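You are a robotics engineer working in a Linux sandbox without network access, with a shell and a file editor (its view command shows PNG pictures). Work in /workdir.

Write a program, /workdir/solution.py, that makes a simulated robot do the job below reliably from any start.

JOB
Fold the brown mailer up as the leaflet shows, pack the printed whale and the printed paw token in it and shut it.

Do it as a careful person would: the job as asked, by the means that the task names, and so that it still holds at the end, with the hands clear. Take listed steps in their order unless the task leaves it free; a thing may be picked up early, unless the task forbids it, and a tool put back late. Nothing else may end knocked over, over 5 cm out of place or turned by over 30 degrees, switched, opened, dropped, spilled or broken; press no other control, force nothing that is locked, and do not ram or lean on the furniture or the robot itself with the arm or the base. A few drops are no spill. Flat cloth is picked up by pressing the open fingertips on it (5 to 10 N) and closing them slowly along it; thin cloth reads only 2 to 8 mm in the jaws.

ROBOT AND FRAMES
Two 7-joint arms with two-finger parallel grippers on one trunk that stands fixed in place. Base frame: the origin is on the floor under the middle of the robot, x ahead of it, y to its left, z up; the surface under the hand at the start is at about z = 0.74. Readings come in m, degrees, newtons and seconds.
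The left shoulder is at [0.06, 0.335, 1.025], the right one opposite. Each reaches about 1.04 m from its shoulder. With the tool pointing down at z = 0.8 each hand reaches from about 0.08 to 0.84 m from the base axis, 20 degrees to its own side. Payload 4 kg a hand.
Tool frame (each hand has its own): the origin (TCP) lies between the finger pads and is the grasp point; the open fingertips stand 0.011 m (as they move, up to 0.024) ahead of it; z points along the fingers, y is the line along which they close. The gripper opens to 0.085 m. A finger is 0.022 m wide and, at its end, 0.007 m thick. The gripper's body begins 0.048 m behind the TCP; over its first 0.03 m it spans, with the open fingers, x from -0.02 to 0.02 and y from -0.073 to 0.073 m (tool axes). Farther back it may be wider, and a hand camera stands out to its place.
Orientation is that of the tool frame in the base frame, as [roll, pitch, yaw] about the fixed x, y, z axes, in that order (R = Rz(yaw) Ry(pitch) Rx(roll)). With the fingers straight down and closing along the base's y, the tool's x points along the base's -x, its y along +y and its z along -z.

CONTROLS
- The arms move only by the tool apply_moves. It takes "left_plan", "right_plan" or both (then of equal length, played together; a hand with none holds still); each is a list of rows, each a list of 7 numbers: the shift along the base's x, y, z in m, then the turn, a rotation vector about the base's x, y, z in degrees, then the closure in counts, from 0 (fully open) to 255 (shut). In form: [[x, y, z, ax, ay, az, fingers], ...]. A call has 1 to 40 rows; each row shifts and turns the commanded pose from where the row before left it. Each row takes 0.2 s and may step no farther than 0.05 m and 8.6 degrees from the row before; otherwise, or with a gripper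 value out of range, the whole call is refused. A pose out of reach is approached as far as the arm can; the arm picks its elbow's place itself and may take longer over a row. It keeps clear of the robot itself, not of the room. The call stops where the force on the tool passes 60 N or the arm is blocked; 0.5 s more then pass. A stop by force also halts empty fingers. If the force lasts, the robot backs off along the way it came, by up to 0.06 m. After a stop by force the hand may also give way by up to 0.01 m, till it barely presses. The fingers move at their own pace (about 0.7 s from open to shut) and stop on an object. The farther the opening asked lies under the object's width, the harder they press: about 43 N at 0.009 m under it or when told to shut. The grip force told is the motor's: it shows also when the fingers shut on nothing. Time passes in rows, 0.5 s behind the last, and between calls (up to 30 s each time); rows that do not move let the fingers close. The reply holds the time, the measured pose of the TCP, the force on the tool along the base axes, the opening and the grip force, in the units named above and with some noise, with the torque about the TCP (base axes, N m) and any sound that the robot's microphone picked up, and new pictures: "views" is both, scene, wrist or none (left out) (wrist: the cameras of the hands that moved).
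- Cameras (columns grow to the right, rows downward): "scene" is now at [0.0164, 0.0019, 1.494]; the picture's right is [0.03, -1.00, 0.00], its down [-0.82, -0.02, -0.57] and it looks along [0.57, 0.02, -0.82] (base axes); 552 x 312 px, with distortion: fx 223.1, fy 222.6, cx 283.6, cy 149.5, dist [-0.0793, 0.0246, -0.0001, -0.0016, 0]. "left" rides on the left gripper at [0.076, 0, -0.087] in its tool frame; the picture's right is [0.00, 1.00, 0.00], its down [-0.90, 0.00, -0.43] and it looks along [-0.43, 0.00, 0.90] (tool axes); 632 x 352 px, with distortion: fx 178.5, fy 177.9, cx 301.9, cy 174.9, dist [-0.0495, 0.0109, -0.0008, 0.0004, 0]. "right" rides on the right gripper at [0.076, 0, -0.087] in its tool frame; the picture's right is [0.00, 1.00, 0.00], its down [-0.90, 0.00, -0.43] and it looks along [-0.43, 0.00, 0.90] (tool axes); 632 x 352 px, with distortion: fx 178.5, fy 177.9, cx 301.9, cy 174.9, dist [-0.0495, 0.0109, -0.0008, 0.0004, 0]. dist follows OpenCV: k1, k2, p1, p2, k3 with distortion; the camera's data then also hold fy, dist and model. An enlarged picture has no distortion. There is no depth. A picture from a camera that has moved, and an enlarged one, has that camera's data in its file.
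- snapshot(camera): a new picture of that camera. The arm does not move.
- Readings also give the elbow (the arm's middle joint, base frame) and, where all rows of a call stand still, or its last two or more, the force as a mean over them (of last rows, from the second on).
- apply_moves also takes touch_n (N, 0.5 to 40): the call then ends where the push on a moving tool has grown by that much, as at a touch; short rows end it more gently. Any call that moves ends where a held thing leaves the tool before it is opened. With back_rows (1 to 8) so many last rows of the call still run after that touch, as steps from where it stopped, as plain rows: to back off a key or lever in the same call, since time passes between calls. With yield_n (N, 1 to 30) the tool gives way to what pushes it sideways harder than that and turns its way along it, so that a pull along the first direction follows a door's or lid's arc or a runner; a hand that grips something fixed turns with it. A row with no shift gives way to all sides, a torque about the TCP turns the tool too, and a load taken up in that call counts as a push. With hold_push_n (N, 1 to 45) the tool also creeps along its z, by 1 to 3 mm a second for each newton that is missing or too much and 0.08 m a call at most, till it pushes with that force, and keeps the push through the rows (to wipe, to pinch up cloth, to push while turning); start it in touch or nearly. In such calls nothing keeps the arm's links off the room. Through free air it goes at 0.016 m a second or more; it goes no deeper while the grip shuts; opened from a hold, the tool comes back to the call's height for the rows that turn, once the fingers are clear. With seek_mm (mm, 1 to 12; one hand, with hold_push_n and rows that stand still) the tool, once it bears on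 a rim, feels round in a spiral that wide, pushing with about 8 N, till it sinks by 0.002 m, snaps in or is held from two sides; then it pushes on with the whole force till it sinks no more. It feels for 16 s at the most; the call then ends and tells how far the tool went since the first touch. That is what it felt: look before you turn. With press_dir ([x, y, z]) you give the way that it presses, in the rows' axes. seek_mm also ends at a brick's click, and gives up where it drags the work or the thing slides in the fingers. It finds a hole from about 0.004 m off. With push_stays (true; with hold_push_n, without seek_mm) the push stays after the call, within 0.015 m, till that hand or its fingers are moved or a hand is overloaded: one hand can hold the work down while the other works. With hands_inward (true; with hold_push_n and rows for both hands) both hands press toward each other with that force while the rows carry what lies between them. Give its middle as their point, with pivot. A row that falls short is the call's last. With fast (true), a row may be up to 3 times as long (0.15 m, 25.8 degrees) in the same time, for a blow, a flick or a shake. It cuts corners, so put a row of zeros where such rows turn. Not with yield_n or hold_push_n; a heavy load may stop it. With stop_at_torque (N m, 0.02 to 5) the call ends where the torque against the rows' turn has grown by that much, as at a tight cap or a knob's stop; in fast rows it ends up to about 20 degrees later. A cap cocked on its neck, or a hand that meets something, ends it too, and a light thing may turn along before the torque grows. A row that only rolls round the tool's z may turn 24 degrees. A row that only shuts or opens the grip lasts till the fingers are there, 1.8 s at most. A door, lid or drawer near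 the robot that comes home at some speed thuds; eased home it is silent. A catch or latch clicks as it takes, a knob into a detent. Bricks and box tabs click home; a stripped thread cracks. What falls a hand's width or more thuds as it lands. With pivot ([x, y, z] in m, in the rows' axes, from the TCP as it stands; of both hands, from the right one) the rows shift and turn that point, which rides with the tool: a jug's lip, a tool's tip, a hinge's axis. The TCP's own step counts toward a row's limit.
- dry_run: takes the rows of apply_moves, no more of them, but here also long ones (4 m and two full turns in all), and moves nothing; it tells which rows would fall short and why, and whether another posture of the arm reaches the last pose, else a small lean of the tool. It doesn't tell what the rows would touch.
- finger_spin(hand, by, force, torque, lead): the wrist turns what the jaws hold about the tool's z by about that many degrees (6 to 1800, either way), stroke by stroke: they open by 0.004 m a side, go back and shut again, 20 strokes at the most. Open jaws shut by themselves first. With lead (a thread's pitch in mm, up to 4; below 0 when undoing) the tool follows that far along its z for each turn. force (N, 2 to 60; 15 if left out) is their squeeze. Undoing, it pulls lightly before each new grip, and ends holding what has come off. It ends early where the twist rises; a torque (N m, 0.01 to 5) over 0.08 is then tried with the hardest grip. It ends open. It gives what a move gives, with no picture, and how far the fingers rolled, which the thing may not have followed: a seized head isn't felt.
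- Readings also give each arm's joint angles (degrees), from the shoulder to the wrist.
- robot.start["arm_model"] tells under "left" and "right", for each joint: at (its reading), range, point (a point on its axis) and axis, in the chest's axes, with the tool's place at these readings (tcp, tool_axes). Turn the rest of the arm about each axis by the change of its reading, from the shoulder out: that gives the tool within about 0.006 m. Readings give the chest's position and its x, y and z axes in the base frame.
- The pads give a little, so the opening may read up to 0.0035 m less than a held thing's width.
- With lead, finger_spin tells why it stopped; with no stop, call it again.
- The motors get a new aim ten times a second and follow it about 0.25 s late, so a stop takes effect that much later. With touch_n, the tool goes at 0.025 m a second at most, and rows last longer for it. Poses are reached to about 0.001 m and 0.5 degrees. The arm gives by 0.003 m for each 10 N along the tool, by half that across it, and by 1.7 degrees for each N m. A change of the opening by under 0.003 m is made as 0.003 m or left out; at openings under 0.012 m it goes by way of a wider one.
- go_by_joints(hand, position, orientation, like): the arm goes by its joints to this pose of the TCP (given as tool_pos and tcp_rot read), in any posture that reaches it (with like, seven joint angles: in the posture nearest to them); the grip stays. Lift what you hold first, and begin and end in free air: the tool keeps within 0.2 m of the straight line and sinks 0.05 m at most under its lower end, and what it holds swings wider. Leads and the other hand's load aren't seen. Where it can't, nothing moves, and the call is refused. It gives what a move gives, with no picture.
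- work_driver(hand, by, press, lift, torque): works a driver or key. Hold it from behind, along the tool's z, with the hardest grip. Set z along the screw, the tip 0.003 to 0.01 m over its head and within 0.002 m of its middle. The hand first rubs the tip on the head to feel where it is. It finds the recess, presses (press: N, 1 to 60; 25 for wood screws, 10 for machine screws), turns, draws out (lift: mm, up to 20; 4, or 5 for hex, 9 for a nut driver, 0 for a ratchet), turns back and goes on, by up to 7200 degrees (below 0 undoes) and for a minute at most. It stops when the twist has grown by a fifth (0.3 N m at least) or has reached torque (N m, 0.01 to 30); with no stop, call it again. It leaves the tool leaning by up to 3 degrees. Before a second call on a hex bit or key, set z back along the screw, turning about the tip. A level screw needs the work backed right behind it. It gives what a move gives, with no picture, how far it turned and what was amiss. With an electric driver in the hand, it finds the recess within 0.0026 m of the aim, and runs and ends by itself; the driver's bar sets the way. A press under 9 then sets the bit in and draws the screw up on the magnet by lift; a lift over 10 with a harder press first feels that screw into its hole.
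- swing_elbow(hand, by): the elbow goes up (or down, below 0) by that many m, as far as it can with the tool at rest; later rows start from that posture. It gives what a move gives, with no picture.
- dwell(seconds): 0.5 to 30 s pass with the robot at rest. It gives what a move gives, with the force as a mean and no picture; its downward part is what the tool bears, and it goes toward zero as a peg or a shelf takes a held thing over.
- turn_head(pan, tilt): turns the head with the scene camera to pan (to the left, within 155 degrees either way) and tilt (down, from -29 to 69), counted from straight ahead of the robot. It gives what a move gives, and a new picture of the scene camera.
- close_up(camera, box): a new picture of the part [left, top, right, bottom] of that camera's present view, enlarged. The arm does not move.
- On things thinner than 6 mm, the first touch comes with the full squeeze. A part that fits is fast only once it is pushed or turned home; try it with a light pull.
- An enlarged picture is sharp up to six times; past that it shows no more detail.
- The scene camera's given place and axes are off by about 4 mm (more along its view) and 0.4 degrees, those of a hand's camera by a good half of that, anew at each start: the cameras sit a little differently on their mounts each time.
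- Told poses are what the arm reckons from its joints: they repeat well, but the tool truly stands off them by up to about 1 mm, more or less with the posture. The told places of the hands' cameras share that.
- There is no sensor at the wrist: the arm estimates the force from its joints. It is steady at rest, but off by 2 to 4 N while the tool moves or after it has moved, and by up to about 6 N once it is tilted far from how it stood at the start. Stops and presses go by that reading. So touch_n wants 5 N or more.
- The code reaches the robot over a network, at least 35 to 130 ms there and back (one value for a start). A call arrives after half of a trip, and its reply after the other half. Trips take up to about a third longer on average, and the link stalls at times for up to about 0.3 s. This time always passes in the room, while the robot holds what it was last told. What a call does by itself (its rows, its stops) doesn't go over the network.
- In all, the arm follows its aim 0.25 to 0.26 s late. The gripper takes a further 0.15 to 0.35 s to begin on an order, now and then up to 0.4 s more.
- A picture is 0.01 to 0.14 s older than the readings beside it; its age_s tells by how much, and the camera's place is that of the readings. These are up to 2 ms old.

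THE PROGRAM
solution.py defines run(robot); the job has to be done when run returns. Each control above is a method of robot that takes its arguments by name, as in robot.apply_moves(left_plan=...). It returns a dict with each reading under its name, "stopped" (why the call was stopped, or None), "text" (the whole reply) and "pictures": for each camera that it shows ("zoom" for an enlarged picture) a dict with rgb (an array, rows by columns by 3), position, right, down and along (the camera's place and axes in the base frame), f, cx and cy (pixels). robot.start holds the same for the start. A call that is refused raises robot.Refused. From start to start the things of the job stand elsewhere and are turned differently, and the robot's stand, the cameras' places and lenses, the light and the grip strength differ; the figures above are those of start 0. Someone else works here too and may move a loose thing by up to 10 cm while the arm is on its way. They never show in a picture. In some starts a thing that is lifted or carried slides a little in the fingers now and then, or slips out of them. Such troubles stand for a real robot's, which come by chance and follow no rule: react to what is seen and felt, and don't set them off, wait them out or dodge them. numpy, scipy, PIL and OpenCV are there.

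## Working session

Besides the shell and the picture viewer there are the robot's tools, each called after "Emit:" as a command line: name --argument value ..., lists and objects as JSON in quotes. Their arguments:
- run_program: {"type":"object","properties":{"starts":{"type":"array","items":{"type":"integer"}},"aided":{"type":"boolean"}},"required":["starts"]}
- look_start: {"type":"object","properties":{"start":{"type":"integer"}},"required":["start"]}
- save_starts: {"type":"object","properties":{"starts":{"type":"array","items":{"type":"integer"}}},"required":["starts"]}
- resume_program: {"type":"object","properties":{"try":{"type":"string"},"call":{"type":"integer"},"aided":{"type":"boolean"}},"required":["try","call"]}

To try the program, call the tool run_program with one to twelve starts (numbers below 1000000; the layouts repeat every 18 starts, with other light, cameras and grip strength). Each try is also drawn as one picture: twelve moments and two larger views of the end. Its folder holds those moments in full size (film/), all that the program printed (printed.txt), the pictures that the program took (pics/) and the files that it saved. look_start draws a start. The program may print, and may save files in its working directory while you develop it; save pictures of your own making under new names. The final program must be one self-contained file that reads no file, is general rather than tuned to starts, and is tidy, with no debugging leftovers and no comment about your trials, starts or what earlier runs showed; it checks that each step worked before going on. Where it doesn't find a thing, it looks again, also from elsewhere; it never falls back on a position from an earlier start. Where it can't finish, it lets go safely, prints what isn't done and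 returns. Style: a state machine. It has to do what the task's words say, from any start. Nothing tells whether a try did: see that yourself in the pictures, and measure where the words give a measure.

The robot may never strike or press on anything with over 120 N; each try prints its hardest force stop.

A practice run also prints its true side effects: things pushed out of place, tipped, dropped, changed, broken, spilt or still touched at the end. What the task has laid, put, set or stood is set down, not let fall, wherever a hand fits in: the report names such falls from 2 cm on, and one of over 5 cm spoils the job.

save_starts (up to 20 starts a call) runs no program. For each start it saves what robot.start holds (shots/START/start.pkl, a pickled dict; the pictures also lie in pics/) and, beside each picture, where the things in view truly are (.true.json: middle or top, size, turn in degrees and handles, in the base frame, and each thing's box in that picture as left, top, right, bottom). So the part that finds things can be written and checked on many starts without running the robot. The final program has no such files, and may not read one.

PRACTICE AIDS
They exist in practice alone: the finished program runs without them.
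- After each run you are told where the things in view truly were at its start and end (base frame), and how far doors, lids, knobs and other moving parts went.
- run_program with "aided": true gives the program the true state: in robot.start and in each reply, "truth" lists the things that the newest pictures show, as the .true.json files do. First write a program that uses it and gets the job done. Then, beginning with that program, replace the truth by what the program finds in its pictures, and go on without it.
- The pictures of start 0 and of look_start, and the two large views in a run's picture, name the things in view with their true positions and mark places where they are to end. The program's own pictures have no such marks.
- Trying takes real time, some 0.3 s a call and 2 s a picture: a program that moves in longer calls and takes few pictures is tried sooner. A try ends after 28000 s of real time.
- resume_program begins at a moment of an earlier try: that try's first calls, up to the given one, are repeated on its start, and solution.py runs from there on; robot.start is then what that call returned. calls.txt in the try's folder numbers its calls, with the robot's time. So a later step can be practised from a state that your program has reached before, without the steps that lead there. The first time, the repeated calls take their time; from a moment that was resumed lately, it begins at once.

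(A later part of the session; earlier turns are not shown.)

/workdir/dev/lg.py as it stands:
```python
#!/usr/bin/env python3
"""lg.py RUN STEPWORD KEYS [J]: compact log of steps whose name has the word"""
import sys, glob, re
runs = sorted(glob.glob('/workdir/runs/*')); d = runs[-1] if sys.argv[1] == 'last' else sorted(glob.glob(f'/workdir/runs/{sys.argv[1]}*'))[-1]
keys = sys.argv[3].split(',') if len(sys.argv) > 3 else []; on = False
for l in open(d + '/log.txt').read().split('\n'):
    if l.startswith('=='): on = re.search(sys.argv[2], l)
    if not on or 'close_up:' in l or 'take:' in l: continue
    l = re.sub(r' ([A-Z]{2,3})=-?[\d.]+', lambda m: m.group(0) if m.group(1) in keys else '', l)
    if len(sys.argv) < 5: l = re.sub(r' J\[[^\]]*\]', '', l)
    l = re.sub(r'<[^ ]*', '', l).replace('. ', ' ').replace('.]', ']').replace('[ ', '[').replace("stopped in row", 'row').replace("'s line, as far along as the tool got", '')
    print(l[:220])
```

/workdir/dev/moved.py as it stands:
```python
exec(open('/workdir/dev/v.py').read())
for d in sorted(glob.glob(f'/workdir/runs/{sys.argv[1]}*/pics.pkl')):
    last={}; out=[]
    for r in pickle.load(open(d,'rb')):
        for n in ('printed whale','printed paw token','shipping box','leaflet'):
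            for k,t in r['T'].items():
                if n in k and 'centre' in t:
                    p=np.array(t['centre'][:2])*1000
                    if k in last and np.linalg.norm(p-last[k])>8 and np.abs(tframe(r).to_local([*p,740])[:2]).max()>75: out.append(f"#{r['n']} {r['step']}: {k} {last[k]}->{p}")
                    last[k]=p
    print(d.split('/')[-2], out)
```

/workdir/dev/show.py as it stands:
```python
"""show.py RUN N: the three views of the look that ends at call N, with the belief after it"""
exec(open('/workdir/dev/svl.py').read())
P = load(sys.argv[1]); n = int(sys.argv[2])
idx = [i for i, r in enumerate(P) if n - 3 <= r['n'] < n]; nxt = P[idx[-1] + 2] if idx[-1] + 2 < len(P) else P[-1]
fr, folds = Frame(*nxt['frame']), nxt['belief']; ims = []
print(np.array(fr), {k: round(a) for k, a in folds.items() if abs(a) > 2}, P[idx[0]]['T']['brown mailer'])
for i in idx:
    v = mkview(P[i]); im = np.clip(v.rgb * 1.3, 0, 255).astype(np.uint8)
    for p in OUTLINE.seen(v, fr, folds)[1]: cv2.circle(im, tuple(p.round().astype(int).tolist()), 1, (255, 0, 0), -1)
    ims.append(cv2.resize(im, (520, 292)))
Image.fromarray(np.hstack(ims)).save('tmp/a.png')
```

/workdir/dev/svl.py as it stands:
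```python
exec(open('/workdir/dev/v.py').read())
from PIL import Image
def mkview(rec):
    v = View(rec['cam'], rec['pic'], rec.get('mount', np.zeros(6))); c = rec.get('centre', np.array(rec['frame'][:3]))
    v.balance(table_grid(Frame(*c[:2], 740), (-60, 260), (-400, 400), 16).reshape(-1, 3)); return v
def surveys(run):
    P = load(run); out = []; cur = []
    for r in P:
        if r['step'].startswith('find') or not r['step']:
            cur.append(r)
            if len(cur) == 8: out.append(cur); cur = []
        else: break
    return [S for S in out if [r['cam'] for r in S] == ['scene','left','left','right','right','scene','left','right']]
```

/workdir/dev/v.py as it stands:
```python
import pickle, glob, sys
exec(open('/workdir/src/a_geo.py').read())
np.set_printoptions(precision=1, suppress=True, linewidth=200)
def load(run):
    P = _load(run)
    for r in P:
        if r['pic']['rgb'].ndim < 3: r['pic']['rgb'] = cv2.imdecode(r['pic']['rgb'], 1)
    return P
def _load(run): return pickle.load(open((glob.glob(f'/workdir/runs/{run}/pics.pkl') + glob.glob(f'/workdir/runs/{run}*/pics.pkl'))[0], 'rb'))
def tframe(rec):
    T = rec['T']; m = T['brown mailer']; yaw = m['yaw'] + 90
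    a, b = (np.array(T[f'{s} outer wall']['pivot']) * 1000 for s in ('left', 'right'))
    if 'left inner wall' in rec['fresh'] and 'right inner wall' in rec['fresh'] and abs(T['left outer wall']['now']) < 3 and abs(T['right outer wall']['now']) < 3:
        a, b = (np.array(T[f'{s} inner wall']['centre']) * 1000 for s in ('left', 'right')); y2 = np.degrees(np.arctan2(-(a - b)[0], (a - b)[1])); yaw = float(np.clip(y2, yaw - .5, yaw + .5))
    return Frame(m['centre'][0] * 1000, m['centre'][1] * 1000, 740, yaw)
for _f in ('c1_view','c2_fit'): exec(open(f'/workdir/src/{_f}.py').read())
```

Emit:
run_program --starts '[23,30,34,19,20,21,22,24]' --aided true

```text
start 23: the program ran to its end; ended at 736 s after 343 calls; force stops 0; side effects: none; picture: runs/061_start23/film.png
truly, at the start (base frame, m): brown mailer middle [0.555, 0.061, 0.741], turned -88.0 degrees; printed whale middle [0.66, 0.322, 0.748], turned 96.0 degrees; brown mailer inside top [0.559, 0.062, 0.743], turned -88.0 degrees; printed paw token middle [0.63, -0.258, 0.748], turned -68.0 degrees; brown mailer left inner wall middle [0.548, 0.239, 0.741], turned to -0.0 degrees (shut 90.0, open 0.0); brown mailer left wall top middle [0.549, 0.207, 0.741], turned to -0.0 degrees (shut 90.0, open 0.0); brown mailer left outer wall middle [0.551, 0.174, 0.741], turned to -0.0 degrees (shut 90.0, open 0.0); brown mailer left front ear middle [0.474, 0.159, 0.741], turned to -0.0 degrees (shut 90.0, open 0.0); brown mailer right inner wall middle [0.563, -0.116, 0.741], turned to -0.0 degrees (shut 90.0, open 0.0); brown mailer left back ear middle [0.628, 0.166, 0.741], turned to 0.0 degrees (shut 90.0, open 0.0); brown mailer right wall top middle [0.561, -0.084, 0.741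], turned to -0.0 degrees (shut 90.0, open 0.0); brown mailer right front ear middle [0.483, -0.043, 0.741], turned to -0.0 degrees (shut 90.0, open 0.0); brown mailer right outer wall middle [0.56, -0.052, 0.741], turned to -0.0 degrees (shut 90.0, open 0.0); brown mailer left lid wing middle [0.707, 0.161, 0.741], turned to 0.0 degrees (shut 90.0, open 0.0); brown mailer front wall middle [0.477, 0.058, 0.741], turned to 0.0 degrees (shut 90.0, open 0.0); brown mailer right back ear middle [0.637, -0.037, 0.741], turned to 0.0 degrees (shut 90.0, open 0.0)
truly, at the end (base frame, m): brown mailer middle [0.528, -0.004, 0.741], turned -90.0 degrees; printed whale middle [0.53, 0.03, 0.751], turned 4.0 degrees; brown mailer inside top [0.532, -0.004, 0.743], turned -90.0 degrees; printed paw token middle [0.523, -0.036, 0.751], turned -72.0 degrees; brown mailer right wall top middle [0.528, -0.085, 0.8], turned to 94.2 degrees (shut 90.0, open 0.0); brown mailer left wall top middle [0.527, 0.076, 0.8], turned to 94.0 degrees (shut 90.0, open 0.0); brown mailer right outer wall middle [0.528, -0.088, 0.771], turned to 89.6 degrees (shut 90.0, open 0.0); brown mailer left outer wall middle [0.527, 0.079, 0.771], turned to 89.5 degrees (shut 90.0, open 0.0); brown mailer right inner wall middle [0.528, -0.081, 0.771], turned to 85.1 degrees (shut 90.0, open 0.0); brown mailer right lid wing middle [0.529, -0.075, 0.777], turned to 93.5 degrees (shut 90.0, open 0.0); brown mailer left inner wall middle [0.527, 0.072, 0.771], turned to 85.3 degrees (shut 90.0, open 0.0); brown mailer left lid wing middle [0.529, 0.067, 0.777], turned to 91.9 degrees (shut 90.0, open 0.0); brown mailer lid middle [0.528, -0.004, 0.798], turned to 91.4 degrees (shut 90.0, open 0.0); brown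 mailer back wall middle [0.576, -0.004, 0.771], turned to 91.1 degrees (shut 90.0, open 0.0); brown mailer tuck flap middle [0.481, -0.004, 0.77], turned to 88.1 degrees (shut 90.0, open 0.0); brown mailer front wall middle [0.478, -0.004, 0.771], turned to 89.3 degrees (shut 90.0, open 0.0)
truly, parts that move: brown mailer left inner wall turns from 90 (shut) to 0 (open) degrees: -0 at the start, -0 to 101.5 on the way, 85.3 at the end; brown mailer left wall top turns from 90 (shut) to 0 (open) degrees: -0 at the start, -0 to 96.3 on the way, 94 at the end; brown mailer left outer wall turns from 90 (shut) to 0 (open) degrees: -0 at the start, -0 to 90.5 on the way, 89.5 at the end; brown mailer left front ear turns from 90 (shut) to 0 (open) degrees: -0 at the start, -11 to 159 on the way, 89.4 at the end; brown mailer right inner wall turns from 90 (shut) to 0 (open) degrees: -0 at the start, -0 to 107.1 on the way, 85.1 at the end; brown mailer left back ear turns from 90 (shut) to 0 (open) degrees: 0 at the start, -24.2 to 157.8 on the way, 89.4 at the end; brown mailer right wall top turns from 90 (shut) to 0 (open) degrees: -0 at the start, -0.4 to 99.1 on the way, 94.2 at the end; brown mailer right front ear turns from 90 (shut) to 0 (open) degrees: -0 at the start, -11 to 157 on the way, 89.4 at the end
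The mailer is folded, packed and shut.
real 1380s

start 30: the program ran to its end; ended at 727 s after 331 calls; force stops 0; side effects: none; picture: runs/061_start30/film.png
truly, at the start (base frame, m): brown mailer middle [0.58, 0.017, 0.741], turned -78.0 degrees; printed whale middle [0.628, 0.318, 0.748], turned -8.0 degrees; brown mailer inside top [0.584, 0.018, 0.743], turned -78.0 degrees; printed paw token middle [0.656, -0.359, 0.748], turned -95.0 degrees; brown mailer left inner wall middle [0.542, 0.191, 0.741], turned to -0.0 degrees (shut 90.0, open 0.0); brown mailer left wall top middle [0.549, 0.16, 0.741], turned to -0.0 degrees (shut 90.0, open 0.0); brown mailer left outer wall middle [0.556, 0.127, 0.741], turned to -0.0 degrees (shut 90.0, open 0.0); brown mailer left front ear middle [0.484, 0.1, 0.741], turned to -0.0 degrees (shut 90.0, open 0.0); brown mailer left back ear middle [0.634, 0.132, 0.741], turned to 0.0 degrees (shut 90.0, open 0.0); brown mailer front wall middle [0.504, 0.0, 0.741], turned to 0.0 degrees (shut 90.0, open 0.0); brown mailer right front ear middle [0.527, -0.098, 0.741], turned to -0.0 degrees (shut 90.0, open 0.0); brown mailer left lid wing middle [0.712, 0.141, 0.741], turned to 0.0 degrees (shut 90.0, open 0.0); brown mailer right inner wall middle [0.618, -0.157, 0.741], turned to -0.0 degrees (shut 90.0, open 0.0); brown mailer right wall top middle [0.612, -0.125, 0.741], turned to -0.0 degrees (shut 90.0, open 0.0); brown mailer back wall middle [0.657, 0.034, 0.741], turned to -0.0 degrees (shut 90.0, open 0.0); brown mailer right outer wall middle [0.605, -0.093, 0.741], turned to -0.0 degrees (shut 90.0, open 0.0)
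truly, at the end (base frame, m): brown mailer middle [0.522, 0.005, 0.741], turned -89.0 degrees; printed whale middle [0.524, 0.04, 0.751], turned 7.0 degrees; brown mailer inside top [0.526, 0.006, 0.743], turned -89.0 degrees; printed paw token middle [0.518, -0.026, 0.751], turned -99.0 degrees; brown mailer right wall top middle [0.523, -0.075, 0.8], turned to 94.1 degrees (shut 90.0, open 0.0); brown mailer left wall top middle [0.521, 0.086, 0.8], turned to 93.8 degrees (shut 90.0, open 0.0); brown mailer right outer wall middle [0.523, -0.078, 0.771], turned to 89.5 degrees (shut 90.0, open 0.0); brown mailer left outer wall middle [0.521, 0.089, 0.771], turned to 89.6 degrees (shut 90.0, open 0.0); brown mailer right inner wall middle [0.523, -0.071, 0.771], turned to 85.2 degrees (shut 90.0, open 0.0); brown mailer left inner wall middle [0.521, 0.082, 0.771], turned to 85.5 degrees (shut 90.0, open 0.0); brown mailer left lid wing middle [0.523, 0.076, 0.777], turned to 93.4 degrees (shut 90.0, open 0.0); brown mailer lid middle [0.522, 0.005, 0.798], turned to 91.4 degrees (shut 90.0, open 0.0); shipping box middle [0.813, -0.39, 0.77], turned -173.0 degrees; brown mailer back wall middle [0.57, 0.006, 0.771], turned to 91.1 degrees (shut 90.0, open 0.0); brown mailer tuck flap middle [0.476, 0.005, 0.77], turned to 88.1 degrees (shut 90.0, open 0.0); brown mailer front wall middle [0.472, 0.005, 0.771], turned to 89.3 degrees (shut 90.0, open 0.0)
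truly, parts that move: brown mailer left inner wall turns from 90 (shut) to 0 (open) degrees: -0 at the start, -0 to 109.5 on the way, 85.5 at the end; brown mailer left wall top turns from 90 (shut) to 0 (open) degrees: -0 at the start, -0 to 96.7 on the way, 93.8 at the end; brown mailer left outer wall turns from 90 (shut) to 0 (open) degrees: -0 at the start, -0 to 90.5 on the way, 89.6 at the end; brown mailer left front ear turns from 90 (shut) to 0 (open) degrees: -0 at the start, -2.8 to 157.9 on the way, 89.8 at the end; brown mailer left back ear turns from 90 (shut) to 0 (open) degrees: 0 at the start, -26 to 159.6 on the way, 89.9 at the end; brown mailer front wall turns from 90 (shut) to 0 (open) degrees: 0 at the start, -2.4 to 135.9 on the way, 89.3 at the end; brown mailer right front ear turns from 90 (shut) to 0 (open) degrees: -0 at the start, -2.8 to 157.6 on the way, 89.4 at the end; brown mailer left lid wing turns from 90 (shut) to 0 (open) degrees: 0 at the start, 0 to 158.8 on the way, 93.4 at the end
The mailer is folded, packed and shut.
real 1369s

start 34: the program ran to its end; ended at 771 s after 336 calls; force stops 0; side effects: none; picture: runs/061_start34/film.png
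truly, at the start (base frame, m): brown mailer middle [0.476, 0.178, 0.741], turned -88.0 degrees; printed whale middle [0.562, 0.398, 0.748], turned -44.0 degrees; brown mailer inside top [0.48, 0.178, 0.743], turned -88.0 degrees; printed paw token middle [0.512, -0.196, 0.748], turned -78.0 degrees; brown mailer left inner wall middle [0.47, 0.356, 0.741], turned to -0.0 degrees (shut 90.0, open 0.0); brown mailer left wall top middle [0.471, 0.324, 0.741], turned to -0.0 degrees (shut 90.0, open 0.0); brown mailer right inner wall middle [0.482, 0.001, 0.741], turned to -0.0 degrees (shut 90.0, open 0.0); brown mailer right front ear middle [0.402, 0.075, 0.741], turned to -0.0 degrees (shut 90.0, open 0.0); brown mailer right wall top middle [0.481, 0.033, 0.741], turned to -0.0 degrees (shut 90.0, open 0.0); brown mailer left outer wall middle [0.472, 0.291, 0.741], turned to -0.0 degrees (shut 90.0, open 0.0); brown mailer right outer wall middle [0.48, 0.065, 0.741], turned to -0.0 degrees (shut 90.0, open 0.0); brown mailer left back ear middle [0.549, 0.282, 0.741], turned to 0.0 degrees (shut 90.0, open 0.0); brown mailer left front ear middle [0.395, 0.277, 0.741], turned to -0.0 degrees (shut 90.0, open 0.0); brown mailer left lid wing middle [0.628, 0.277, 0.741], turned to 0.0 degrees (shut 90.0, open 0.0); brown mailer front wall middle [0.398, 0.176, 0.741], turned to 0.0 degrees (shut 90.0, open 0.0); brown mailer right back ear middle [0.556, 0.08, 0.741], turned to 0.0 degrees (shut 90.0, open 0.0)
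truly, at the end (base frame, m): brown mailer middle [0.477, 0.034, 0.741], turned -90.0 degrees; printed whale middle [0.48, 0.068, 0.751], turned 5.0 degrees; brown mailer inside top [0.481, 0.034, 0.743], turned -90.0 degrees; printed paw token middle [0.473, 0.002, 0.751], turned -82.0 degrees; brown mailer right wall top middle [0.477, -0.046, 0.8], turned to 94.1 degrees (shut 90.0, open 0.0); brown mailer left wall top middle [0.477, 0.114, 0.8], turned to 93.8 degrees (shut 90.0, open 0.0); brown mailer right outer wall middle [0.477, -0.049, 0.771], turned to 89.5 degrees (shut 90.0, open 0.0); brown mailer left outer wall middle [0.477, 0.118, 0.771], turned to 89.6 degrees (shut 90.0, open 0.0); brown mailer right inner wall middle [0.477, -0.042, 0.771], turned to 85.2 degrees (shut 90.0, open 0.0); brown mailer left inner wall middle [0.477, 0.111, 0.771], turned to 85.4 degrees (shut 90.0, open 0.0); brown mailer left lid wing middle [0.479, 0.105, 0.777], turned to 93.1 degrees (shut 90.0, open 0.0); brown mailer lid middle [0.478, 0.034, 0.798], turned to 91.4 degrees (shut 90.0, open 0.0); brown mailer back wall middle [0.526, 0.034, 0.771], turned to 91.1 degrees (shut 90.0, open 0.0); brown mailer tuck flap middle [0.431, 0.034, 0.77], turned to 88.2 degrees (shut 90.0, open 0.0); brown mailer front wall middle [0.428, 0.034, 0.771], turned to 89.3 degrees (shut 90.0, open 0.0); shipping box middle [0.78, -0.194, 0.77], turned 43.0 degrees
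truly, parts that move: brown mailer left inner wall turns from 90 (shut) to 0 (open) degrees: -0 at the start, -0 to 109 on the way, 85.4 at the end; brown mailer left wall top turns from 90 (shut) to 0 (open) degrees: -0 at the start, -0 to 97.9 on the way, 93.8 at the end; brown mailer right inner wall turns from 90 (shut) to 0 (open) degrees: -0 at the start, -0 to 107.6 on the way, 85.2 at the end; brown mailer right front ear turns from 90 (shut) to 0 (open) degrees: -0 at the start, -9 to 158.8 on the way, 89.4 at the end; brown mailer right wall top turns from 90 (shut) to 0 (open) degrees: -0 at the start, -0.4 to 98.8 on the way, 94.1 at the end; brown mailer left outer wall turns from 90 (shut) to 0 (open) degrees: -0 at the start, -0 to 90.4 on the way, 89.6 at the end; brown mailer right outer wall turns from 90 (shut) to 0 (open) degrees: -0 at the start, -0 to 90.5 on the way, 89.5 at the end; brown mailer left back ear turns from 90 (shut) to 0 (open) degrees: 0 at the start, -27.8 to 157 on the way, 89.4 at the end
The mailer is folded, packed and shut.
real 1480s

start 19: the program ran to its end; ended at 757 s after 333 calls; force stops 0; side effects: none; picture: runs/061_start19/film.png
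truly, at the start (base frame, m): brown mailer middle [0.539, -0.043, 0.741], turned -105.0 degrees; printed whale middle [0.61, 0.219, 0.748], turned -83.0 degrees; brown mailer inside top [0.543, -0.044, 0.743], turned -105.0 degrees; printed paw token middle [0.609, -0.398, 0.748], turned -61.0 degrees; brown mailer left inner wall middle [0.585, 0.129, 0.741], turned to -0.0 degrees (shut 90.0, open 0.0); brown mailer left wall top middle [0.577, 0.098, 0.741], turned to -0.0 degrees (shut 90.0, open 0.0); brown mailer left front ear middle [0.491, 0.075, 0.741], turned to -0.0 degrees (shut 90.0, open 0.0); brown mailer left outer wall middle [0.568, 0.066, 0.741], turned to -0.0 degrees (shut 90.0, open 0.0); brown mailer right inner wall middle [0.493, -0.215, 0.741], turned to -0.0 degrees (shut 90.0, open 0.0); brown mailer left back ear middle [0.639, 0.035, 0.741], turned to 0.0 degrees (shut 90.0, open 0.0); brown mailer right wall top middle [0.501, -0.184, 0.741], turned to -0.0 degrees (shut 90.0, open 0.0); brown mailer front wall middle [0.463, -0.023, 0.741], turned to 0.0 degrees (shut 90.0, open 0.0); brown mailer right outer wall middle [0.51, -0.152, 0.741], turned to -0.0 degrees (shut 90.0, open 0.0); brown mailer right back ear middle [0.587, -0.161, 0.741], turned to 0.0 degrees (shut 90.0, open 0.0); brown mailer back wall middle [0.615, -0.064, 0.741], turned to -0.0 degrees (shut 90.0, open 0.0); brown mailer right lid wing middle [0.665, -0.174, 0.741], turned to 0.0 degrees (shut 90.0, open 0.0)
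truly, at the end (base frame, m): brown mailer middle [0.476, -0.052, 0.741], turned -90.0 degrees; printed whale middle [0.479, -0.019, 0.751], turned 3.0 degrees; brown mailer inside top [0.48, -0.052, 0.743], turned -90.0 degrees; printed paw token middle [0.469, -0.086, 0.751], turned -66.0 degrees; brown mailer left wall top middle [0.476, 0.028, 0.8], turned to 93.8 degrees (shut 90.0, open 0.0); brown mailer right wall top middle [0.475, -0.133, 0.8], turned to 94.0 degrees (shut 90.0, open 0.0); brown mailer left outer wall middle [0.476, 0.031, 0.771], turned to 89.5 degrees (shut 90.0, open 0.0); brown mailer right outer wall middle [0.475, -0.136, 0.771], turned to 89.5 degrees (shut 90.0, open 0.0); brown mailer left inner wall middle [0.476, 0.024, 0.771], turned to 85.5 degrees (shut 90.0, open 0.0); brown mailer right inner wall middle [0.475, -0.129, 0.771], turned to 85.3 degrees (shut 90.0, open 0.0); brown mailer left lid wing middle [0.477, 0.019, 0.777], turned to 91.6 degrees (shut 90.0, open 0.0); brown mailer right lid wing middle [0.477, -0.123, 0.777], turned to 94.8 degrees (shut 90.0, open 0.0); brown mailer lid middle [0.476, -0.052, 0.798], turned to 91.4 degrees (shut 90.0, open 0.0); brown mailer tuck flap middle [0.429, -0.052, 0.77], turned to 88.1 degrees (shut 90.0, open 0.0); brown mailer back wall middle [0.524, -0.053, 0.771], turned to 91.1 degrees (shut 90.0, open 0.0); brown mailer front wall middle [0.426, -0.052, 0.771], turned to 89.3 degrees (shut 90.0, open 0.0)
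truly, parts that move: brown mailer left inner wall turns from 90 (shut) to 0 (open) degrees: -0 at the start, -0 to 107 on the way, 85.5 at the end; brown mailer left wall top turns from 90 (shut) to 0 (open) degrees: -0 at the start, -0 to 98.5 on the way, 93.8 at the end; brown mailer left front ear turns from 90 (shut) to 0 (open) degrees: -0 at the start, -11.3 to 159.4 on the way, 89.4 at the end; brown mailer left outer wall turns from 90 (shut) to 0 (open) degrees: -0 at the start, -0 to 90.5 on the way, 89.5 at the end; brown mailer right inner wall turns from 90 (shut) to 0 (open) degrees: -0 at the start, -0 to 110 on the way, 85.3 at the end; brown mailer left back ear turns from 90 (shut) to 0 (open) degrees: 0 at the start, -27.8 to 157.2 on the way, 89.4 at the end; brown mailer right wall top turns from 90 (shut) to 0 (open) degrees: -0 at the start, -0.4 to 98.2 on the way, 94 at the end; brown mailer front wall turns from 90 (shut) to 0 (open) degrees: 0 at the start, -2.4 to 140.2 on the way, 89.3 at the end
The mailer is folded, packed and shut.
real 1455s

start 20: the program ran to its end; ended at 805 s after 362 calls; force stops 0; side effects: none; picture: runs/061_start20/film.png
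truly, at the start (base frame, m): brown mailer middle [0.477, 0.076, 0.741], turned -103.0 degrees; printed whale middle [0.598, 0.326, 0.748], turned 148.0 degrees; brown mailer inside top [0.481, 0.075, 0.743], turned -103.0 degrees; printed paw token middle [0.585, -0.251, 0.748], turned -79.0 degrees; brown mailer left inner wall middle [0.518, 0.249, 0.741], turned to -0.0 degrees (shut 90.0, open 0.0); brown mailer left wall top middle [0.51, 0.218, 0.741], turned to -0.0 degrees (shut 90.0, open 0.0); brown mailer left outer wall middle [0.503, 0.186, 0.741], turned to -0.0 degrees (shut 90.0, open 0.0); brown mailer left back ear middle [0.575, 0.157, 0.741], turned to 0.0 degrees (shut 90.0, open 0.0); brown mailer left front ear middle [0.425, 0.192, 0.741], turned to -0.0 degrees (shut 90.0, open 0.0); brown mailer left lid wing middle [0.65, 0.132, 0.741], turned to 0.0 degrees (shut 90.0, open 0.0); brown mailer right inner wall middle [0.437, -0.097, 0.741], turned to 0.0 degrees (shut 90.0, open 0.0); brown mailer right wall top middle [0.444, -0.066, 0.741], turned to -0.0 degrees (shut 90.0, open 0.0); brown mailer back wall middle [0.554, 0.058, 0.741], turned to 0.0 degrees (shut 90.0, open 0.0); brown mailer right outer wall middle [0.452, -0.034, 0.741], turned to -0.0 degrees (shut 90.0, open 0.0); brown mailer front wall middle [0.401, 0.094, 0.741], turned to -0.0 degrees (shut 90.0, open 0.0); brown mailer right back ear middle [0.53, -0.04, 0.741], turned to 0.0 degrees (shut 90.0, open 0.0)
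truly, at the end (base frame, m): brown mailer middle [0.471, 0.017, 0.741], turned -90.0 degrees; printed whale middle [0.474, 0.05, 0.751], turned 3.0 degrees; brown mailer inside top [0.475, 0.017, 0.743], turned -90.0 degrees; printed paw token middle [0.467, -0.014, 0.751], turned -81.0 degrees; brown mailer right wall top middle [0.471, -0.063, 0.8], turned to 94.1 degrees (shut 90.0, open 0.0); brown mailer left wall top middle [0.471, 0.097, 0.8], turned to 94.0 degrees (shut 90.0, open 0.0); brown mailer right outer wall middle [0.471, -0.066, 0.771], turned to 89.5 degrees (shut 90.0, open 0.0); brown mailer left outer wall middle [0.471, 0.101, 0.771], turned to 89.5 degrees (shut 90.0, open 0.0); brown mailer right inner wall middle [0.471, -0.059, 0.771], turned to 85.2 degrees (shut 90.0, open 0.0); brown mailer left inner wall middle [0.471, 0.094, 0.771], turned to 85.3 degrees (shut 90.0, open 0.0); brown mailer right lid wing middle [0.473, -0.053, 0.777], turned to 93.7 degrees (shut 90.0, open 0.0); brown mailer left lid wing middle [0.473, 0.088, 0.777], turned to 93.0 degrees (shut 90.0, open 0.0); shipping box middle [0.749, -0.231, 0.77], turned -33.0 degrees; brown mailer lid middle [0.472, 0.017, 0.798], turned to 91.5 degrees (shut 90.0, open 0.0); brown mailer back wall middle [0.52, 0.017, 0.771], turned to 91.1 degrees (shut 90.0, open 0.0); brown mailer tuck flap middle [0.425, 0.017, 0.77], turned to 88.1 degrees (shut 90.0, open 0.0)
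truly, parts that move: brown mailer left inner wall turns from 90 (shut) to 0 (open) degrees: -0 at the start, -0 to 100.1 on the way, 85.3 at the end; brown mailer left wall top turns from 90 (shut) to 0 (open) degrees: -0 at the start, -0 to 97.9 on the way, 94 at the end; brown mailer left outer wall turns from 90 (shut) to 0 (open) degrees: -0 at the start, -0 to 90.5 on the way, 89.5 at the end; brown mailer left back ear turns from 90 (shut) to 0 (open) degrees: 0 at the start, -27.8 to 157.8 on the way, 89.4 at the end; brown mailer left front ear turns from 90 (shut) to 0 (open) degrees: -0 at the start, -5.1 to 157.4 on the way, 89.4 at the end; brown mailer left lid wing turns from 90 (shut) to 0 (open) degrees: 0 at the start, 0 to 158.2 on the way, 93 at the end; brown mailer right inner wall turns from 90 (shut) to 0 (open) degrees: 0 at the start, 0 to 107.1 on the way, 85.2 at the end; brown mailer right wall top turns from 90 (shut) to 0 (open) degrees: -0 at the start, -0.4 to 99 on the way, 94.1 at the end
The mailer is folded, packed and shut.
real 1509s

start 21: the program ran to its end; ended at 741 s after 343 calls; force stops 0; side effects: none; picture: runs/061_start21/film.png
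truly, at the start (base frame, m): brown mailer middle [0.478, -0.091, 0.741], turned -110.0 degrees; printed whale middle [0.526, 0.302, 0.748], turned 29.0 degrees; brown mailer inside top [0.481, -0.093, 0.743], turned -110.0 degrees; printed paw token middle [0.525, -0.309, 0.748], turned -117.0 degrees; brown mailer right inner wall middle [0.415, -0.258, 0.741], turned to -0.0 degrees (shut 90.0, open 0.0); brown mailer right wall top middle [0.427, -0.228, 0.741], turned to -0.0 degrees (shut 90.0, open 0.0); brown mailer right back ear middle [0.514, -0.213, 0.741], turned to 0.0 degrees (shut 90.0, open 0.0); brown mailer right outer wall middle [0.438, -0.197, 0.741], turned to -0.0 degrees (shut 90.0, open 0.0); brown mailer right lid wing middle [0.59, -0.233, 0.741], turned to 0.0 degrees (shut 90.0, open 0.0); brown mailer left front ear middle [0.441, 0.03, 0.741], turned to -0.0 degrees (shut 90.0, open 0.0); brown mailer left inner wall middle [0.54, 0.075, 0.741], turned to -0.0 degrees (shut 90.0, open 0.0); brown mailer left wall top middle [0.529, 0.045, 0.741], turned to -0.0 degrees (shut 90.0, open 0.0); brown mailer right front ear middle [0.37, -0.159, 0.741], turned to -0.0 degrees (shut 90.0, open 0.0); brown mailer left outer wall middle [0.517, 0.015, 0.741], turned to -0.0 degrees (shut 90.0, open 0.0); brown mailer back wall middle [0.551, -0.119, 0.741], turned to -0.0 degrees (shut 90.0, open 0.0); brown mailer lid middle [0.623, -0.146, 0.741], turned to -0.0 degrees (shut 90.0, open 0.0)
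truly, at the end (base frame, m): brown mailer middle [0.474, -0.018, 0.741], turned -91.0 degrees; printed whale middle [0.48, 0.017, 0.751], turned 6.0 degrees; brown mailer inside top [0.478, -0.018, 0.743], turned -91.0 degrees; printed paw token middle [0.469, -0.05, 0.751], turned -120.0 degrees; brown mailer right wall top middle [0.473, -0.098, 0.8], turned to 94.2 degrees (shut 90.0, open 0.0); brown mailer left wall top middle [0.476, 0.062, 0.8], turned to 93.9 degrees (shut 90.0, open 0.0); brown mailer right outer wall middle [0.472, -0.102, 0.771], turned to 89.5 degrees (shut 90.0, open 0.0); brown mailer left outer wall middle [0.476, 0.065, 0.771], turned to 89.5 degrees (shut 90.0, open 0.0); brown mailer right inner wall middle [0.473, -0.094, 0.771], turned to 85.1 degrees (shut 90.0, open 0.0); brown mailer left inner wall middle [0.476, 0.058, 0.771], turned to 85.3 degrees (shut 90.0, open 0.0); brown mailer right lid wing middle [0.474, -0.088, 0.777], turned to 94.9 degrees (shut 90.0, open 0.0); brown mailer left lid wing middle [0.478, 0.053, 0.777], turned to 93.2 degrees (shut 90.0, open 0.0); shipping box middle [0.721, -0.342, 0.77], turned 29.0 degrees; brown mailer lid middle [0.475, -0.018, 0.798], turned to 91.5 degrees (shut 90.0, open 0.0); brown mailer back wall middle [0.523, -0.019, 0.771], turned to 91.1 degrees (shut 90.0, open 0.0); brown mailer tuck flap middle [0.428, -0.017, 0.77], turned to 88.1 degrees (shut 90.0, open 0.0)
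truly, parts that move: brown mailer right inner wall turns from 90 (shut) to 0 (open) degrees: -0 at the start, -0 to 107.9 on the way, 85.1 at the end; brown mailer right wall top turns from 90 (shut) to 0 (open) degrees: -0 at the start, -0.4 to 98.5 on the way, 94.2 at the end; brown mailer right back ear turns from 90 (shut) to 0 (open) degrees: 0 at the start, -27.8 to 158.3 on the way, 89.4 at the end; brown mailer right outer wall turns from 90 (shut) to 0 (open) degrees: -0 at the start, -0 to 90.5 on the way, 89.5 at the end; brown mailer right lid wing turns from 90 (shut) to 0 (open) degrees: 0 at the start, -0.8 to 160.7 on the way, 94.9 at the end; brown mailer left front ear turns from 90 (shut) to 0 (open) degrees: -0 at the start, -16.8 to 158.6 on the way, 89.4 at the end; brown mailer left inner wall turns from 90 (shut) to 0 (open) degrees: -0 at the start, -0 to 108.8 on the way, 85.3 at the end; brown mailer left wall top turns from 90 (shut) to 0 (open) degrees: -0 at the start, -0 to 97.8 on the way, 93.9 at the end
The mailer is folded, packed and shut.
real 1425s

start 22: the program ran to its end; ended at 751 s after 344 calls; force stops 0; side effects: none; picture: runs/061_start22/film.png
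truly, at the start (base frame, m): brown mailer middle [0.532, -0.009, 0.741], turned -118.0 degrees; printed whale middle [0.585, 0.298, 0.748], turned -93.0 degrees; brown mailer inside top [0.535, -0.011, 0.743], turned -118.0 degrees; printed paw token middle [0.574, -0.309, 0.748], turned -113.0 degrees; brown mailer right back ear middle [0.553, -0.134, 0.741], turned to 0.0 degrees (shut 90.0, open 0.0); brown mailer right wall top middle [0.464, -0.138, 0.741], turned to -0.0 degrees (shut 90.0, open 0.0); brown mailer right inner wall middle [0.449, -0.166, 0.741], turned to -0.0 degrees (shut 90.0, open 0.0); brown mailer right outer wall middle [0.479, -0.109, 0.741], turned to -0.0 degrees (shut 90.0, open 0.0); brown mailer right lid wing middle [0.625, -0.164, 0.741], turned to 0.0 degrees (shut 90.0, open 0.0); brown mailer right front ear middle [0.416, -0.062, 0.741], turned to -0.0 degrees (shut 90.0, open 0.0); brown mailer back wall middle [0.601, -0.045, 0.741], turned to -0.0 degrees (shut 90.0, open 0.0); brown mailer lid middle [0.669, -0.081, 0.741], turned to -0.0 degrees (shut 90.0, open 0.0); brown mailer left front ear middle [0.511, 0.117, 0.741], turned to -0.0 degrees (shut 90.0, open 0.0); brown mailer left inner wall middle [0.615, 0.149, 0.741], turned to -0.0 degrees (shut 90.0, open 0.0); brown mailer left wall top middle [0.6, 0.12, 0.741], turned to -0.0 degrees (shut 90.0, open 0.0); brown mailer front wall middle [0.463, 0.028, 0.741], turned to 0.0 degrees (shut 90.0, open 0.0)
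truly, at the end (base frame, m): brown mailer middle [0.477, -0.016, 0.741], turned -90.0 degrees; printed whale middle [0.483, 0.018, 0.751], turned 5.0 degrees; brown mailer inside top [0.481, -0.016, 0.743], turned -90.0 degrees; printed paw token middle [0.471, -0.048, 0.751], turned -117.0 degrees; brown mailer right wall top middle [0.477, -0.097, 0.8], turned to 94.1 degrees (shut 90.0, open 0.0); brown mailer left wall top middle [0.477, 0.064, 0.8], turned to 93.9 degrees (shut 90.0, open 0.0); brown mailer right outer wall middle [0.477, -0.1, 0.771], turned to 89.5 degrees (shut 90.0, open 0.0); brown mailer left outer wall middle [0.477, 0.067, 0.771], turned to 89.5 degrees (shut 90.0, open 0.0); brown mailer right inner wall middle [0.477, -0.093, 0.771], turned to 85.2 degrees (shut 90.0, open 0.0); brown mailer left inner wall middle [0.477, 0.06, 0.771], turned to 85.4 degrees (shut 90.0, open 0.0); brown mailer left lid wing middle [0.478, 0.054, 0.777], turned to 93.0 degrees (shut 90.0, open 0.0); shipping box middle [0.759, -0.334, 0.77], turned -43.0 degrees; brown mailer lid middle [0.477, -0.016, 0.798], turned to 91.4 degrees (shut 90.0, open 0.0); brown mailer back wall middle [0.525, -0.016, 0.771], turned to 91.1 degrees (shut 90.0, open 0.0); brown mailer tuck flap middle [0.431, -0.017, 0.77], turned to 88.1 degrees (shut 90.0, open 0.0); brown mailer front wall middle [0.428, -0.017, 0.771], turned to 89.2 degrees (shut 90.0, open 0.0)
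truly, parts that move: brown mailer right back ear turns from 90 (shut) to 0 (open) degrees: 0 at the start, -27.8 to 158.7 on the way, 89.4 at the end; brown mailer right wall top turns from 90 (shut) to 0 (open) degrees: -0 at the start, -0.4 to 98.3 on the way, 94.1 at the end; brown mailer right inner wall turns from 90 (shut) to 0 (open) degrees: -0 at the start, -0 to 106.7 on the way, 85.2 at the end; brown mailer right outer wall turns from 90 (shut) to 0 (open) degrees: -0 at the start, -0 to 90.5 on the way, 89.5 at the end; brown mailer right lid wing turns from 90 (shut) to 0 (open) degrees: 0 at the start, -0.7 to 160 on the way, 94.1 at the end; brown mailer right front ear turns from 90 (shut) to 0 (open) degrees: -0 at the start, -14.7 to 158.8 on the way, 89.4 at the end; brown mailer back wall turns from 90 (shut) to 0 (open) degrees: -0 at the start, -0 to 148.1 on the way, 91.1 at the end; brown mailer lid turns from 90 (shut) to 0 (open) degrees: -0 at the start, -6 to 91.5 on the way, 91.4 at the end
The mailer is folded, packed and shut.
real 1407s

start 24: the program ran to its end; ended at 790 s after 353 calls; force stops 0; side effects: none; picture: runs/061_start24/film.png
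truly, at the start (base frame, m): brown mailer middle [0.475, 0.031, 0.741], turned -73.0 degrees; printed whale middle [0.549, 0.263, 0.748], turned -52.0 degrees; brown mailer inside top [0.479, 0.032, 0.743], turned -73.0 degrees; printed paw token middle [0.511, -0.257, 0.748], turned -104.0 degrees; brown mailer left lid wing middle [0.596, 0.166, 0.741], turned to 0.0 degrees (shut 90.0, open 0.0); brown mailer left back ear middle [0.519, 0.15, 0.741], turned to 0.0 degrees (shut 90.0, open 0.0); brown mailer left inner wall middle [0.422, 0.2, 0.741], turned to -0.0 degrees (shut 90.0, open 0.0); brown mailer left wall top middle [0.432, 0.17, 0.741], turned to -0.0 degrees (shut 90.0, open 0.0); brown mailer left outer wall middle [0.442, 0.138, 0.741], turned to -0.0 degrees (shut 90.0, open 0.0); brown mailer lid middle [0.623, 0.077, 0.741], turned to -0.0 degrees (shut 90.0, open 0.0); brown mailer back wall middle [0.55, 0.054, 0.741], turned to -0.0 degrees (shut 90.0, open 0.0); brown mailer tuck flap middle [0.693, 0.098, 0.741], turned to -0.0 degrees (shut 90.0, open 0.0); brown mailer left front ear middle [0.371, 0.104, 0.741], turned to -0.0 degrees (shut 90.0, open 0.0); brown mailer right front ear middle [0.431, -0.089, 0.741], turned to -0.0 degrees (shut 90.0, open 0.0); brown mailer right inner wall middle [0.528, -0.139, 0.741], turned to -0.0 degrees (shut 90.0, open 0.0); brown mailer right wall top middle [0.518, -0.109, 0.741], turned to -0.0 degrees (shut 90.0, open 0.0)
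truly, at the end (base frame, m): brown mailer middle [0.476, -0.01, 0.741], turned -89.0 degrees; printed whale middle [0.481, 0.025, 0.751], turned 8.0 degrees; brown mailer inside top [0.48, -0.01, 0.743], turned -89.0 degrees; printed paw token middle [0.473, -0.041, 0.751], turned -108.0 degrees; brown mailer right wall top middle [0.478, -0.091, 0.8], turned to 94.3 degrees (shut 90.0, open 0.0); brown mailer left wall top middle [0.474, 0.07, 0.8], turned to 93.9 degrees (shut 90.0, open 0.0); brown mailer right outer wall middle [0.478, -0.094, 0.771], turned to 89.6 degrees (shut 90.0, open 0.0); brown mailer left outer wall middle [0.474, 0.073, 0.771], turned to 89.5 degrees (shut 90.0, open 0.0); brown mailer right inner wall middle [0.478, -0.087, 0.771], turned to 85.0 degrees (shut 90.0, open 0.0); brown mailer right lid wing middle [0.48, -0.081, 0.777], turned to 94.0 degrees (shut 90.0, open 0.0); brown mailer left inner wall middle [0.474, 0.066, 0.771], turned to 85.4 degrees (shut 90.0, open 0.0); brown mailer left lid wing middle [0.476, 0.06, 0.777], turned to 94.2 degrees (shut 90.0, open 0.0); shipping box middle [0.76, -0.383, 0.77], turned 0.0 degrees; brown mailer lid middle [0.477, -0.01, 0.798], turned to 91.4 degrees (shut 90.0, open 0.0); brown mailer back wall middle [0.525, -0.009, 0.771], turned to 91.1 degrees (shut 90.0, open 0.0); brown mailer tuck flap middle [0.43, -0.012, 0.77], turned to 88.1 degrees (shut 90.0, open 0.0)
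truly, parts that move: brown mailer left lid wing turns from 90 (shut) to 0 (open) degrees: 0 at the start, 0 to 160.3 on the way, 94.2 at the end; brown mailer left back ear turns from 90 (shut) to 0 (open) degrees: 0 at the start, -27.6 to 158.2 on the way, 89.4 at the end; brown mailer left inner wall turns from 90 (shut) to 0 (open) degrees: -0 at the start, -0 to 109 on the way, 85.4 at the end; brown mailer left wall top turns from 90 (shut) to 0 (open) degrees: -0 at the start, -0 to 97.7 on the way, 93.9 at the end; brown mailer left outer wall turns from 90 (shut) to 0 (open) degrees: -0 at the start, -0 to 90.5 on the way, 89.5 at the end; brown mailer lid turns from 90 (shut) to 0 (open) degrees: -0 at the start, -5.7 to 91.5 on the way, 91.4 at the end; brown mailer back wall turns from 90 (shut) to 0 (open) degrees: -0 at the start, -0 to 147.7 on the way, 91.1 at the end; brown mailer tuck flap turns from 90 (shut) to 0 (open) degrees: -0 at the start, -0 to 131.1 on the way, 88.1 at the end
pack the whale: the thing slipped out of the left hand
The mailer is folded, packed and shut.
real 1468s
```

```bash
cd /workdir; python3 dev/moved.py 061; python3 dev/sum.py 061_start20; python3 dev/sum.py 061_start24 | tail -12; python3 dev/sum.py 061_start23 | head -8;  grep -c "dwell\|wait" runs/061*/log.txt; grep -h "short by" runs/061*/log.txt | cut -c1-200
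```

```text
061_start19 []
061_start20 []
061_start21 []
061_start22 []
061_start23 []
061_start24 []
061_start30 ['#246 pack the token: printed paw token [ 656. -359.]->[ 680. -426.]']
061_start34 []
===== 061_start20
17 find blank: M477,76,-13 f00
28 slide blank to the: M429,22,0 f60
40 slide blank to the: M431,22,1 f62
60 lift lid: BA=28 M429,21,0 f62
77 raise front wall: FR=80 M431,21,0 FR-26 f60
94 raise front wall: M431,21,0 f59
117 raise back wall: BA=88 LBE=-13 RBE=-13 M431,22,0 f56
129 slide mailer back: BA=84 M470,20,0 f92
150 fold left ears in: FR=75 BA=74 LFE=92 LBE=92 M470,21,0 f86
171 fold right ears in: FR=72 BA=77 LFE=87 RFE=93 RBE=92 M470,21,0 f84
187 square back wall: BA=89 M470,20,0 f83
220 roll left wall ove: FR=90 LBE=89 LO=90 LT=94 LI=85 M470,18,0 f87
253 roll right wall ov: RFE=89 RBE=89 RO=90 RT=94 RI=85 M470,19,1 f90
274 pack whale: M470,19,1 w[ 5. 33. 11.]y4t0 p[ 110. -272. 8.]y-79t0 f90
295 pack token: M470,19,1 w[ 5. 33. 11.]y4t0 p[ -3. -32. 11.]y-81t0 f90
310 crease tuck flap: TU=67 M470,18,1 f90
324 fold left wing in: LW=93 M471,19,1 f89
340 fold right wing in: RW=94 M471,18,1 f87
362 shut lid: LID=92 TU=88 M471,17,0 f97
122 fold left ears in: FR=74 BA=75 LFE=91 LBE=93 M473,-6,1 f84
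143 fold right ears in: RFE=94 RBE=92 M473,-6,1 f81
159 square back wall: BA=88 M474,-6,1 f83
191 roll left wall ove: FR=90 LBE=90 LO=90 LT=94 LI=85 M474,-8,1 f86
223 roll right wall ov: RFE=89 RBE=89 RO=90 RT=94 RI=85 M474,-8,1 f90
243 pack whale: M474,-8,1 w[ 82. 275. 8.]y-39t0 p[ 33. -250. 8.]y-104t0 f91
265 pack whale: M474,-8,1 w[ 7. 35. 11.]y8t0 p[ 33. -250. 8.]y-104t0 f90
286 pack token: M474,-8,1 w[ 7. 35. 11.]y8t0 p[ -3. -31. 11.]y-108t0 f90
301 crease tuck flap: TU=67 M475,-9,2 f91
315 fold left wing in: LW=94 M475,-9,2 f89
331 fold right wing in: RW=94 M476,-10,2 f87
353 shut lid: LID=91 TU=88 M476,-10,1 f97
===== 061_start23
21 find blank: M555,61,2 f00
32 slide blank to the: M484,4,1 f64
52 lift lid: BA=29 M484,2,0 RFE+5 f70
69 raise front wall: FR=83 M(492,2,765,0,t29) err [-6. 0.7 0.2] f91
92 raise back wall: BA=87 LBE=-10 RBE=-10 M484,3,0 f74
104 slide mailer back: BA=84 M520,1,0 f93
125 fold left ears in: FR=73 BA=76 LFE=94 LBE=93 M520,1,0 f86
runs/061_start19/log.txt:3
runs/061_start20/log.txt:4
runs/061_start21/log.txt:3
runs/061_start22/log.txt:3
runs/061_start23/log.txt:7
runs/061_start24/log.txt:4
runs/061_start30/log.txt:3
runs/061_start34/log.txt:4
```

View /workdir/runs/061_start24/film.png

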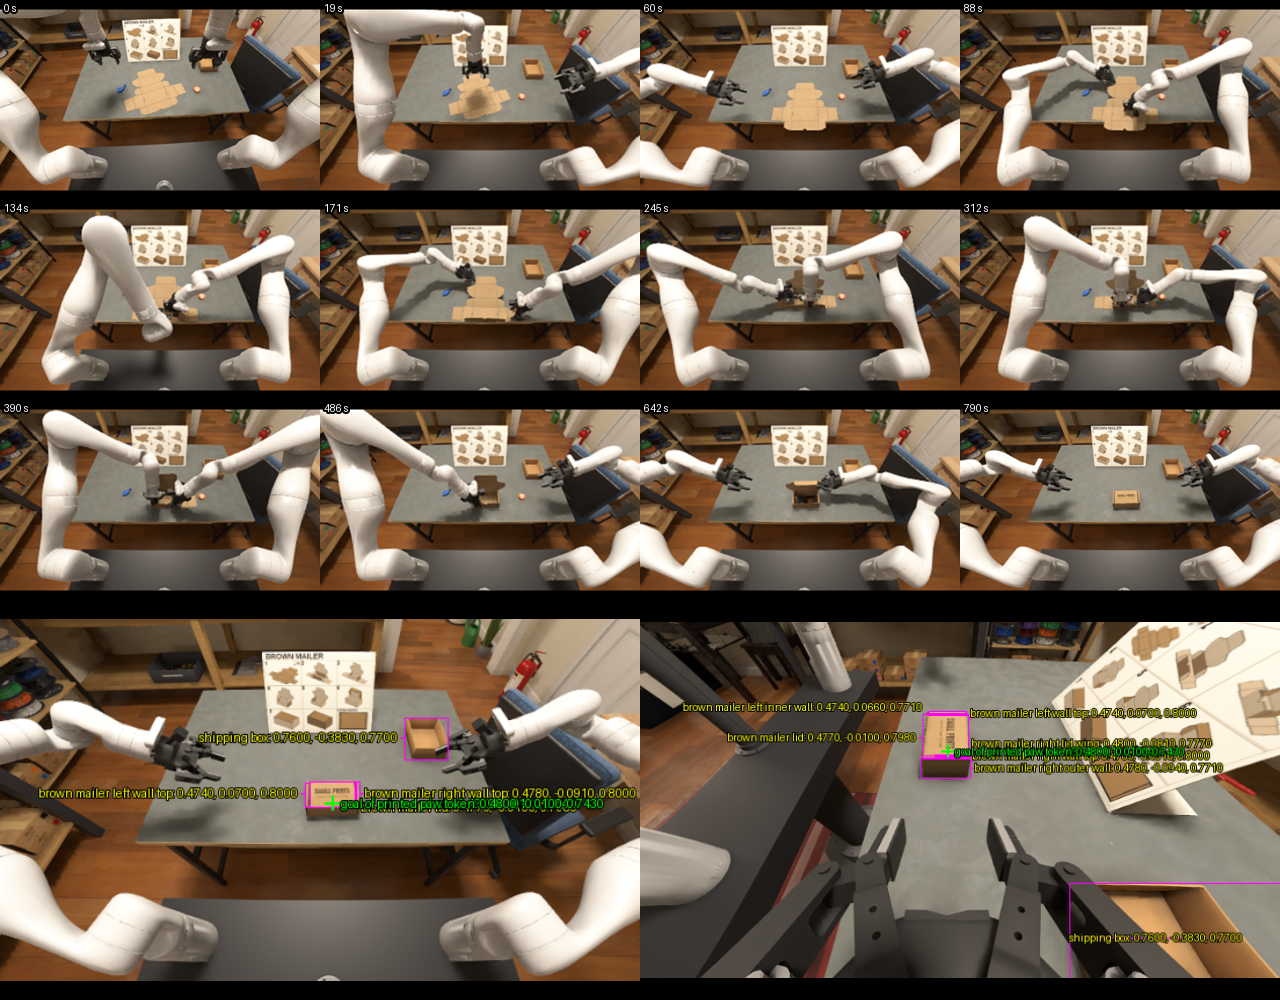

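```bash
cd /workdir; python3 dev/show.py 061_start20 77; python3 dev/lg.py 061_start30 'pack the token' XX | head -12;  python3 dev/lg.py 061_start24 'pack the whale' XX | head -24
```

```text
[430.1  21.1 740.7   0.1] {'front': 54, 'back': 27, 'right front ear': -3} {'name': 'brown mailer', 'centre': [0.431, 0.021, 0.742], 'size': [0.166, 0.098, 0.003], 'yaw': -90.0, 'tilt': 0, 'foot_top_z': [0.74, 0.743]}
== pack the token
#243 t525 pick:1317 R[132 -368 146] F[-0 -1 0] w72.0 > M(521,9,741,0,t0)
#245 t529 pick:1324 R[131 -369 85] F[0 -1 1] w72.0 > M(521,9,741,0,t0)
#247 t532 pick:1324 R[154 -436 56] F[-0 -0 -0] w72.0 > M(521,9,741,0,t0)
#249 t534 pick:1331 R[155 -435 25] F[-1 0 -0] w72.0 > M(521,9,741,0,t0)
#250 t536 grip:333 R[155 -435 25] F[-1 0 -0] w45.6 > M(521,9,741,0,t0)
#251 t538 pick:1337 R[155 -435 37] F[0 -1 -2] w45.6 > M(521,9,741,0,t0)
#252 t540 pack:1373 R[155 -435 68] F[1 -0 -0] w45.6 > M(521,9,741,0,t0)
#253 t543 pack:1374 R[-5 -160 111] F[1 -1 0] w45.6 > M(521,9,741,0,t0)
#254 t546 pack:1379 R[-5 -26 111] F[1 -1 -1] w45.6 > M(521,9,741,0,t0)
#255 t549 set_down:1343 R[-5 -26 37] F[0 -1 1] w45.6 > M(521,9,741,0,t0)
#256 t550 set_down:1344 R[-4 -26 32] F[-0 -2 6] w45.6 > M(521,9,741,0,t0)
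== pack the whale
#224 t498 pick:1317 L[75 283 149] F[-2 2 1] w60.1 > M(474,-8,741,1,t0)
#226 t506 pick:1324 L[72 282 89] F[-2 2 1] w60.1 > M(474,-8,741,1,t0)
#228 t508 pick:1324 L[72 281 59] F[-2 2 0] w60.1 > M(474,-8,741,1,t0)
#230 t510 pick:1331 L[73 281 26] F[-1 1 3] w60.1 > M(474,-8,741,1,t0)
#231 t513 grip:333 L[73 281 27] F[-1 1 3] w33.6 > M(474,-8,741,1,t0)
#232 t514 pick:1337 L[73 280 39] F[-0 2 -0] w33.6 > M(474,-8,741,1,t0)
#233 t515 pack:1373 L[73 280 69] F[-1 1 -0] w0.0 || row 4 (left hand): the held thing left the tool; the commanded pose is now the measured one > M(474,-8,741,1,t0)
#234 t517 wait:252 > M(474,-8,741,1,t0)
#235 t519 lift:337 L[73 280 139] F[-1 2 -2] w0.0 > M(474,-8,741,1,t0)
#236 t522 lift:337 L[73 280 270] F[-1 1 -1] w0.0 > M(474,-8,741,1,t0)
#237 t523 back_off:1517 L[0 316 270] F[-1 1 1] w0.0 > M(474,-8,741,1,t0)
#238 t534 by_joints:357 L[0 316 210] F[-0 1 0] w0.0 > M(474,-8,741,1,t0)
#239 t535 park:366 L[-1 316 210] F[-1 2 1] w60.3 > M(474,-8,741,1,t0)
#243 t535 pack the whale: M(474,-8,741,1,t0) | err [0.7 -0.5 0.6] LI+5 RI+5 RT-4 w[82 275 8]y-39t0 p[33 -250 8]y-104t0 fit0.91
== pack the whale
#244 t539 pick:1317 L[74 285 149] F[-2 1 1] w60.3 > M(474,-8,741,1,t0)
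#246 t547 pick:1324 L[70 285 89] F[-2 2 1] w60.3 > M(474,-8,741,1,t0)
#248 t549 pick:1324 L[72 284 59] F[-0 2 1] w60.3 > M(474,-8,741,1,t0)
#250 t552 pick:1331 L[71 284 26] F[-1 2 0] w60.3 > M(474,-8,741,1,t0)
#251 t554 grip:333 L[71 284 27] F[-1 2 0] w33.6 > M(474,-8,741,1,t0)
#252 t555 pick:1337 L[71 283 38] F[-1 2 -1] w33.6 > M(474,-8,741,1,t0)
#253 t564 pack:1373 L[71 283 68] F[-1 0 -0] w33.6 > M(474,-8,741,1,t0)
#254 t565 pack:1373 L[71 284 68] F[-1 2 1] w33.6 > M(474,-8,741,1,t0)
```

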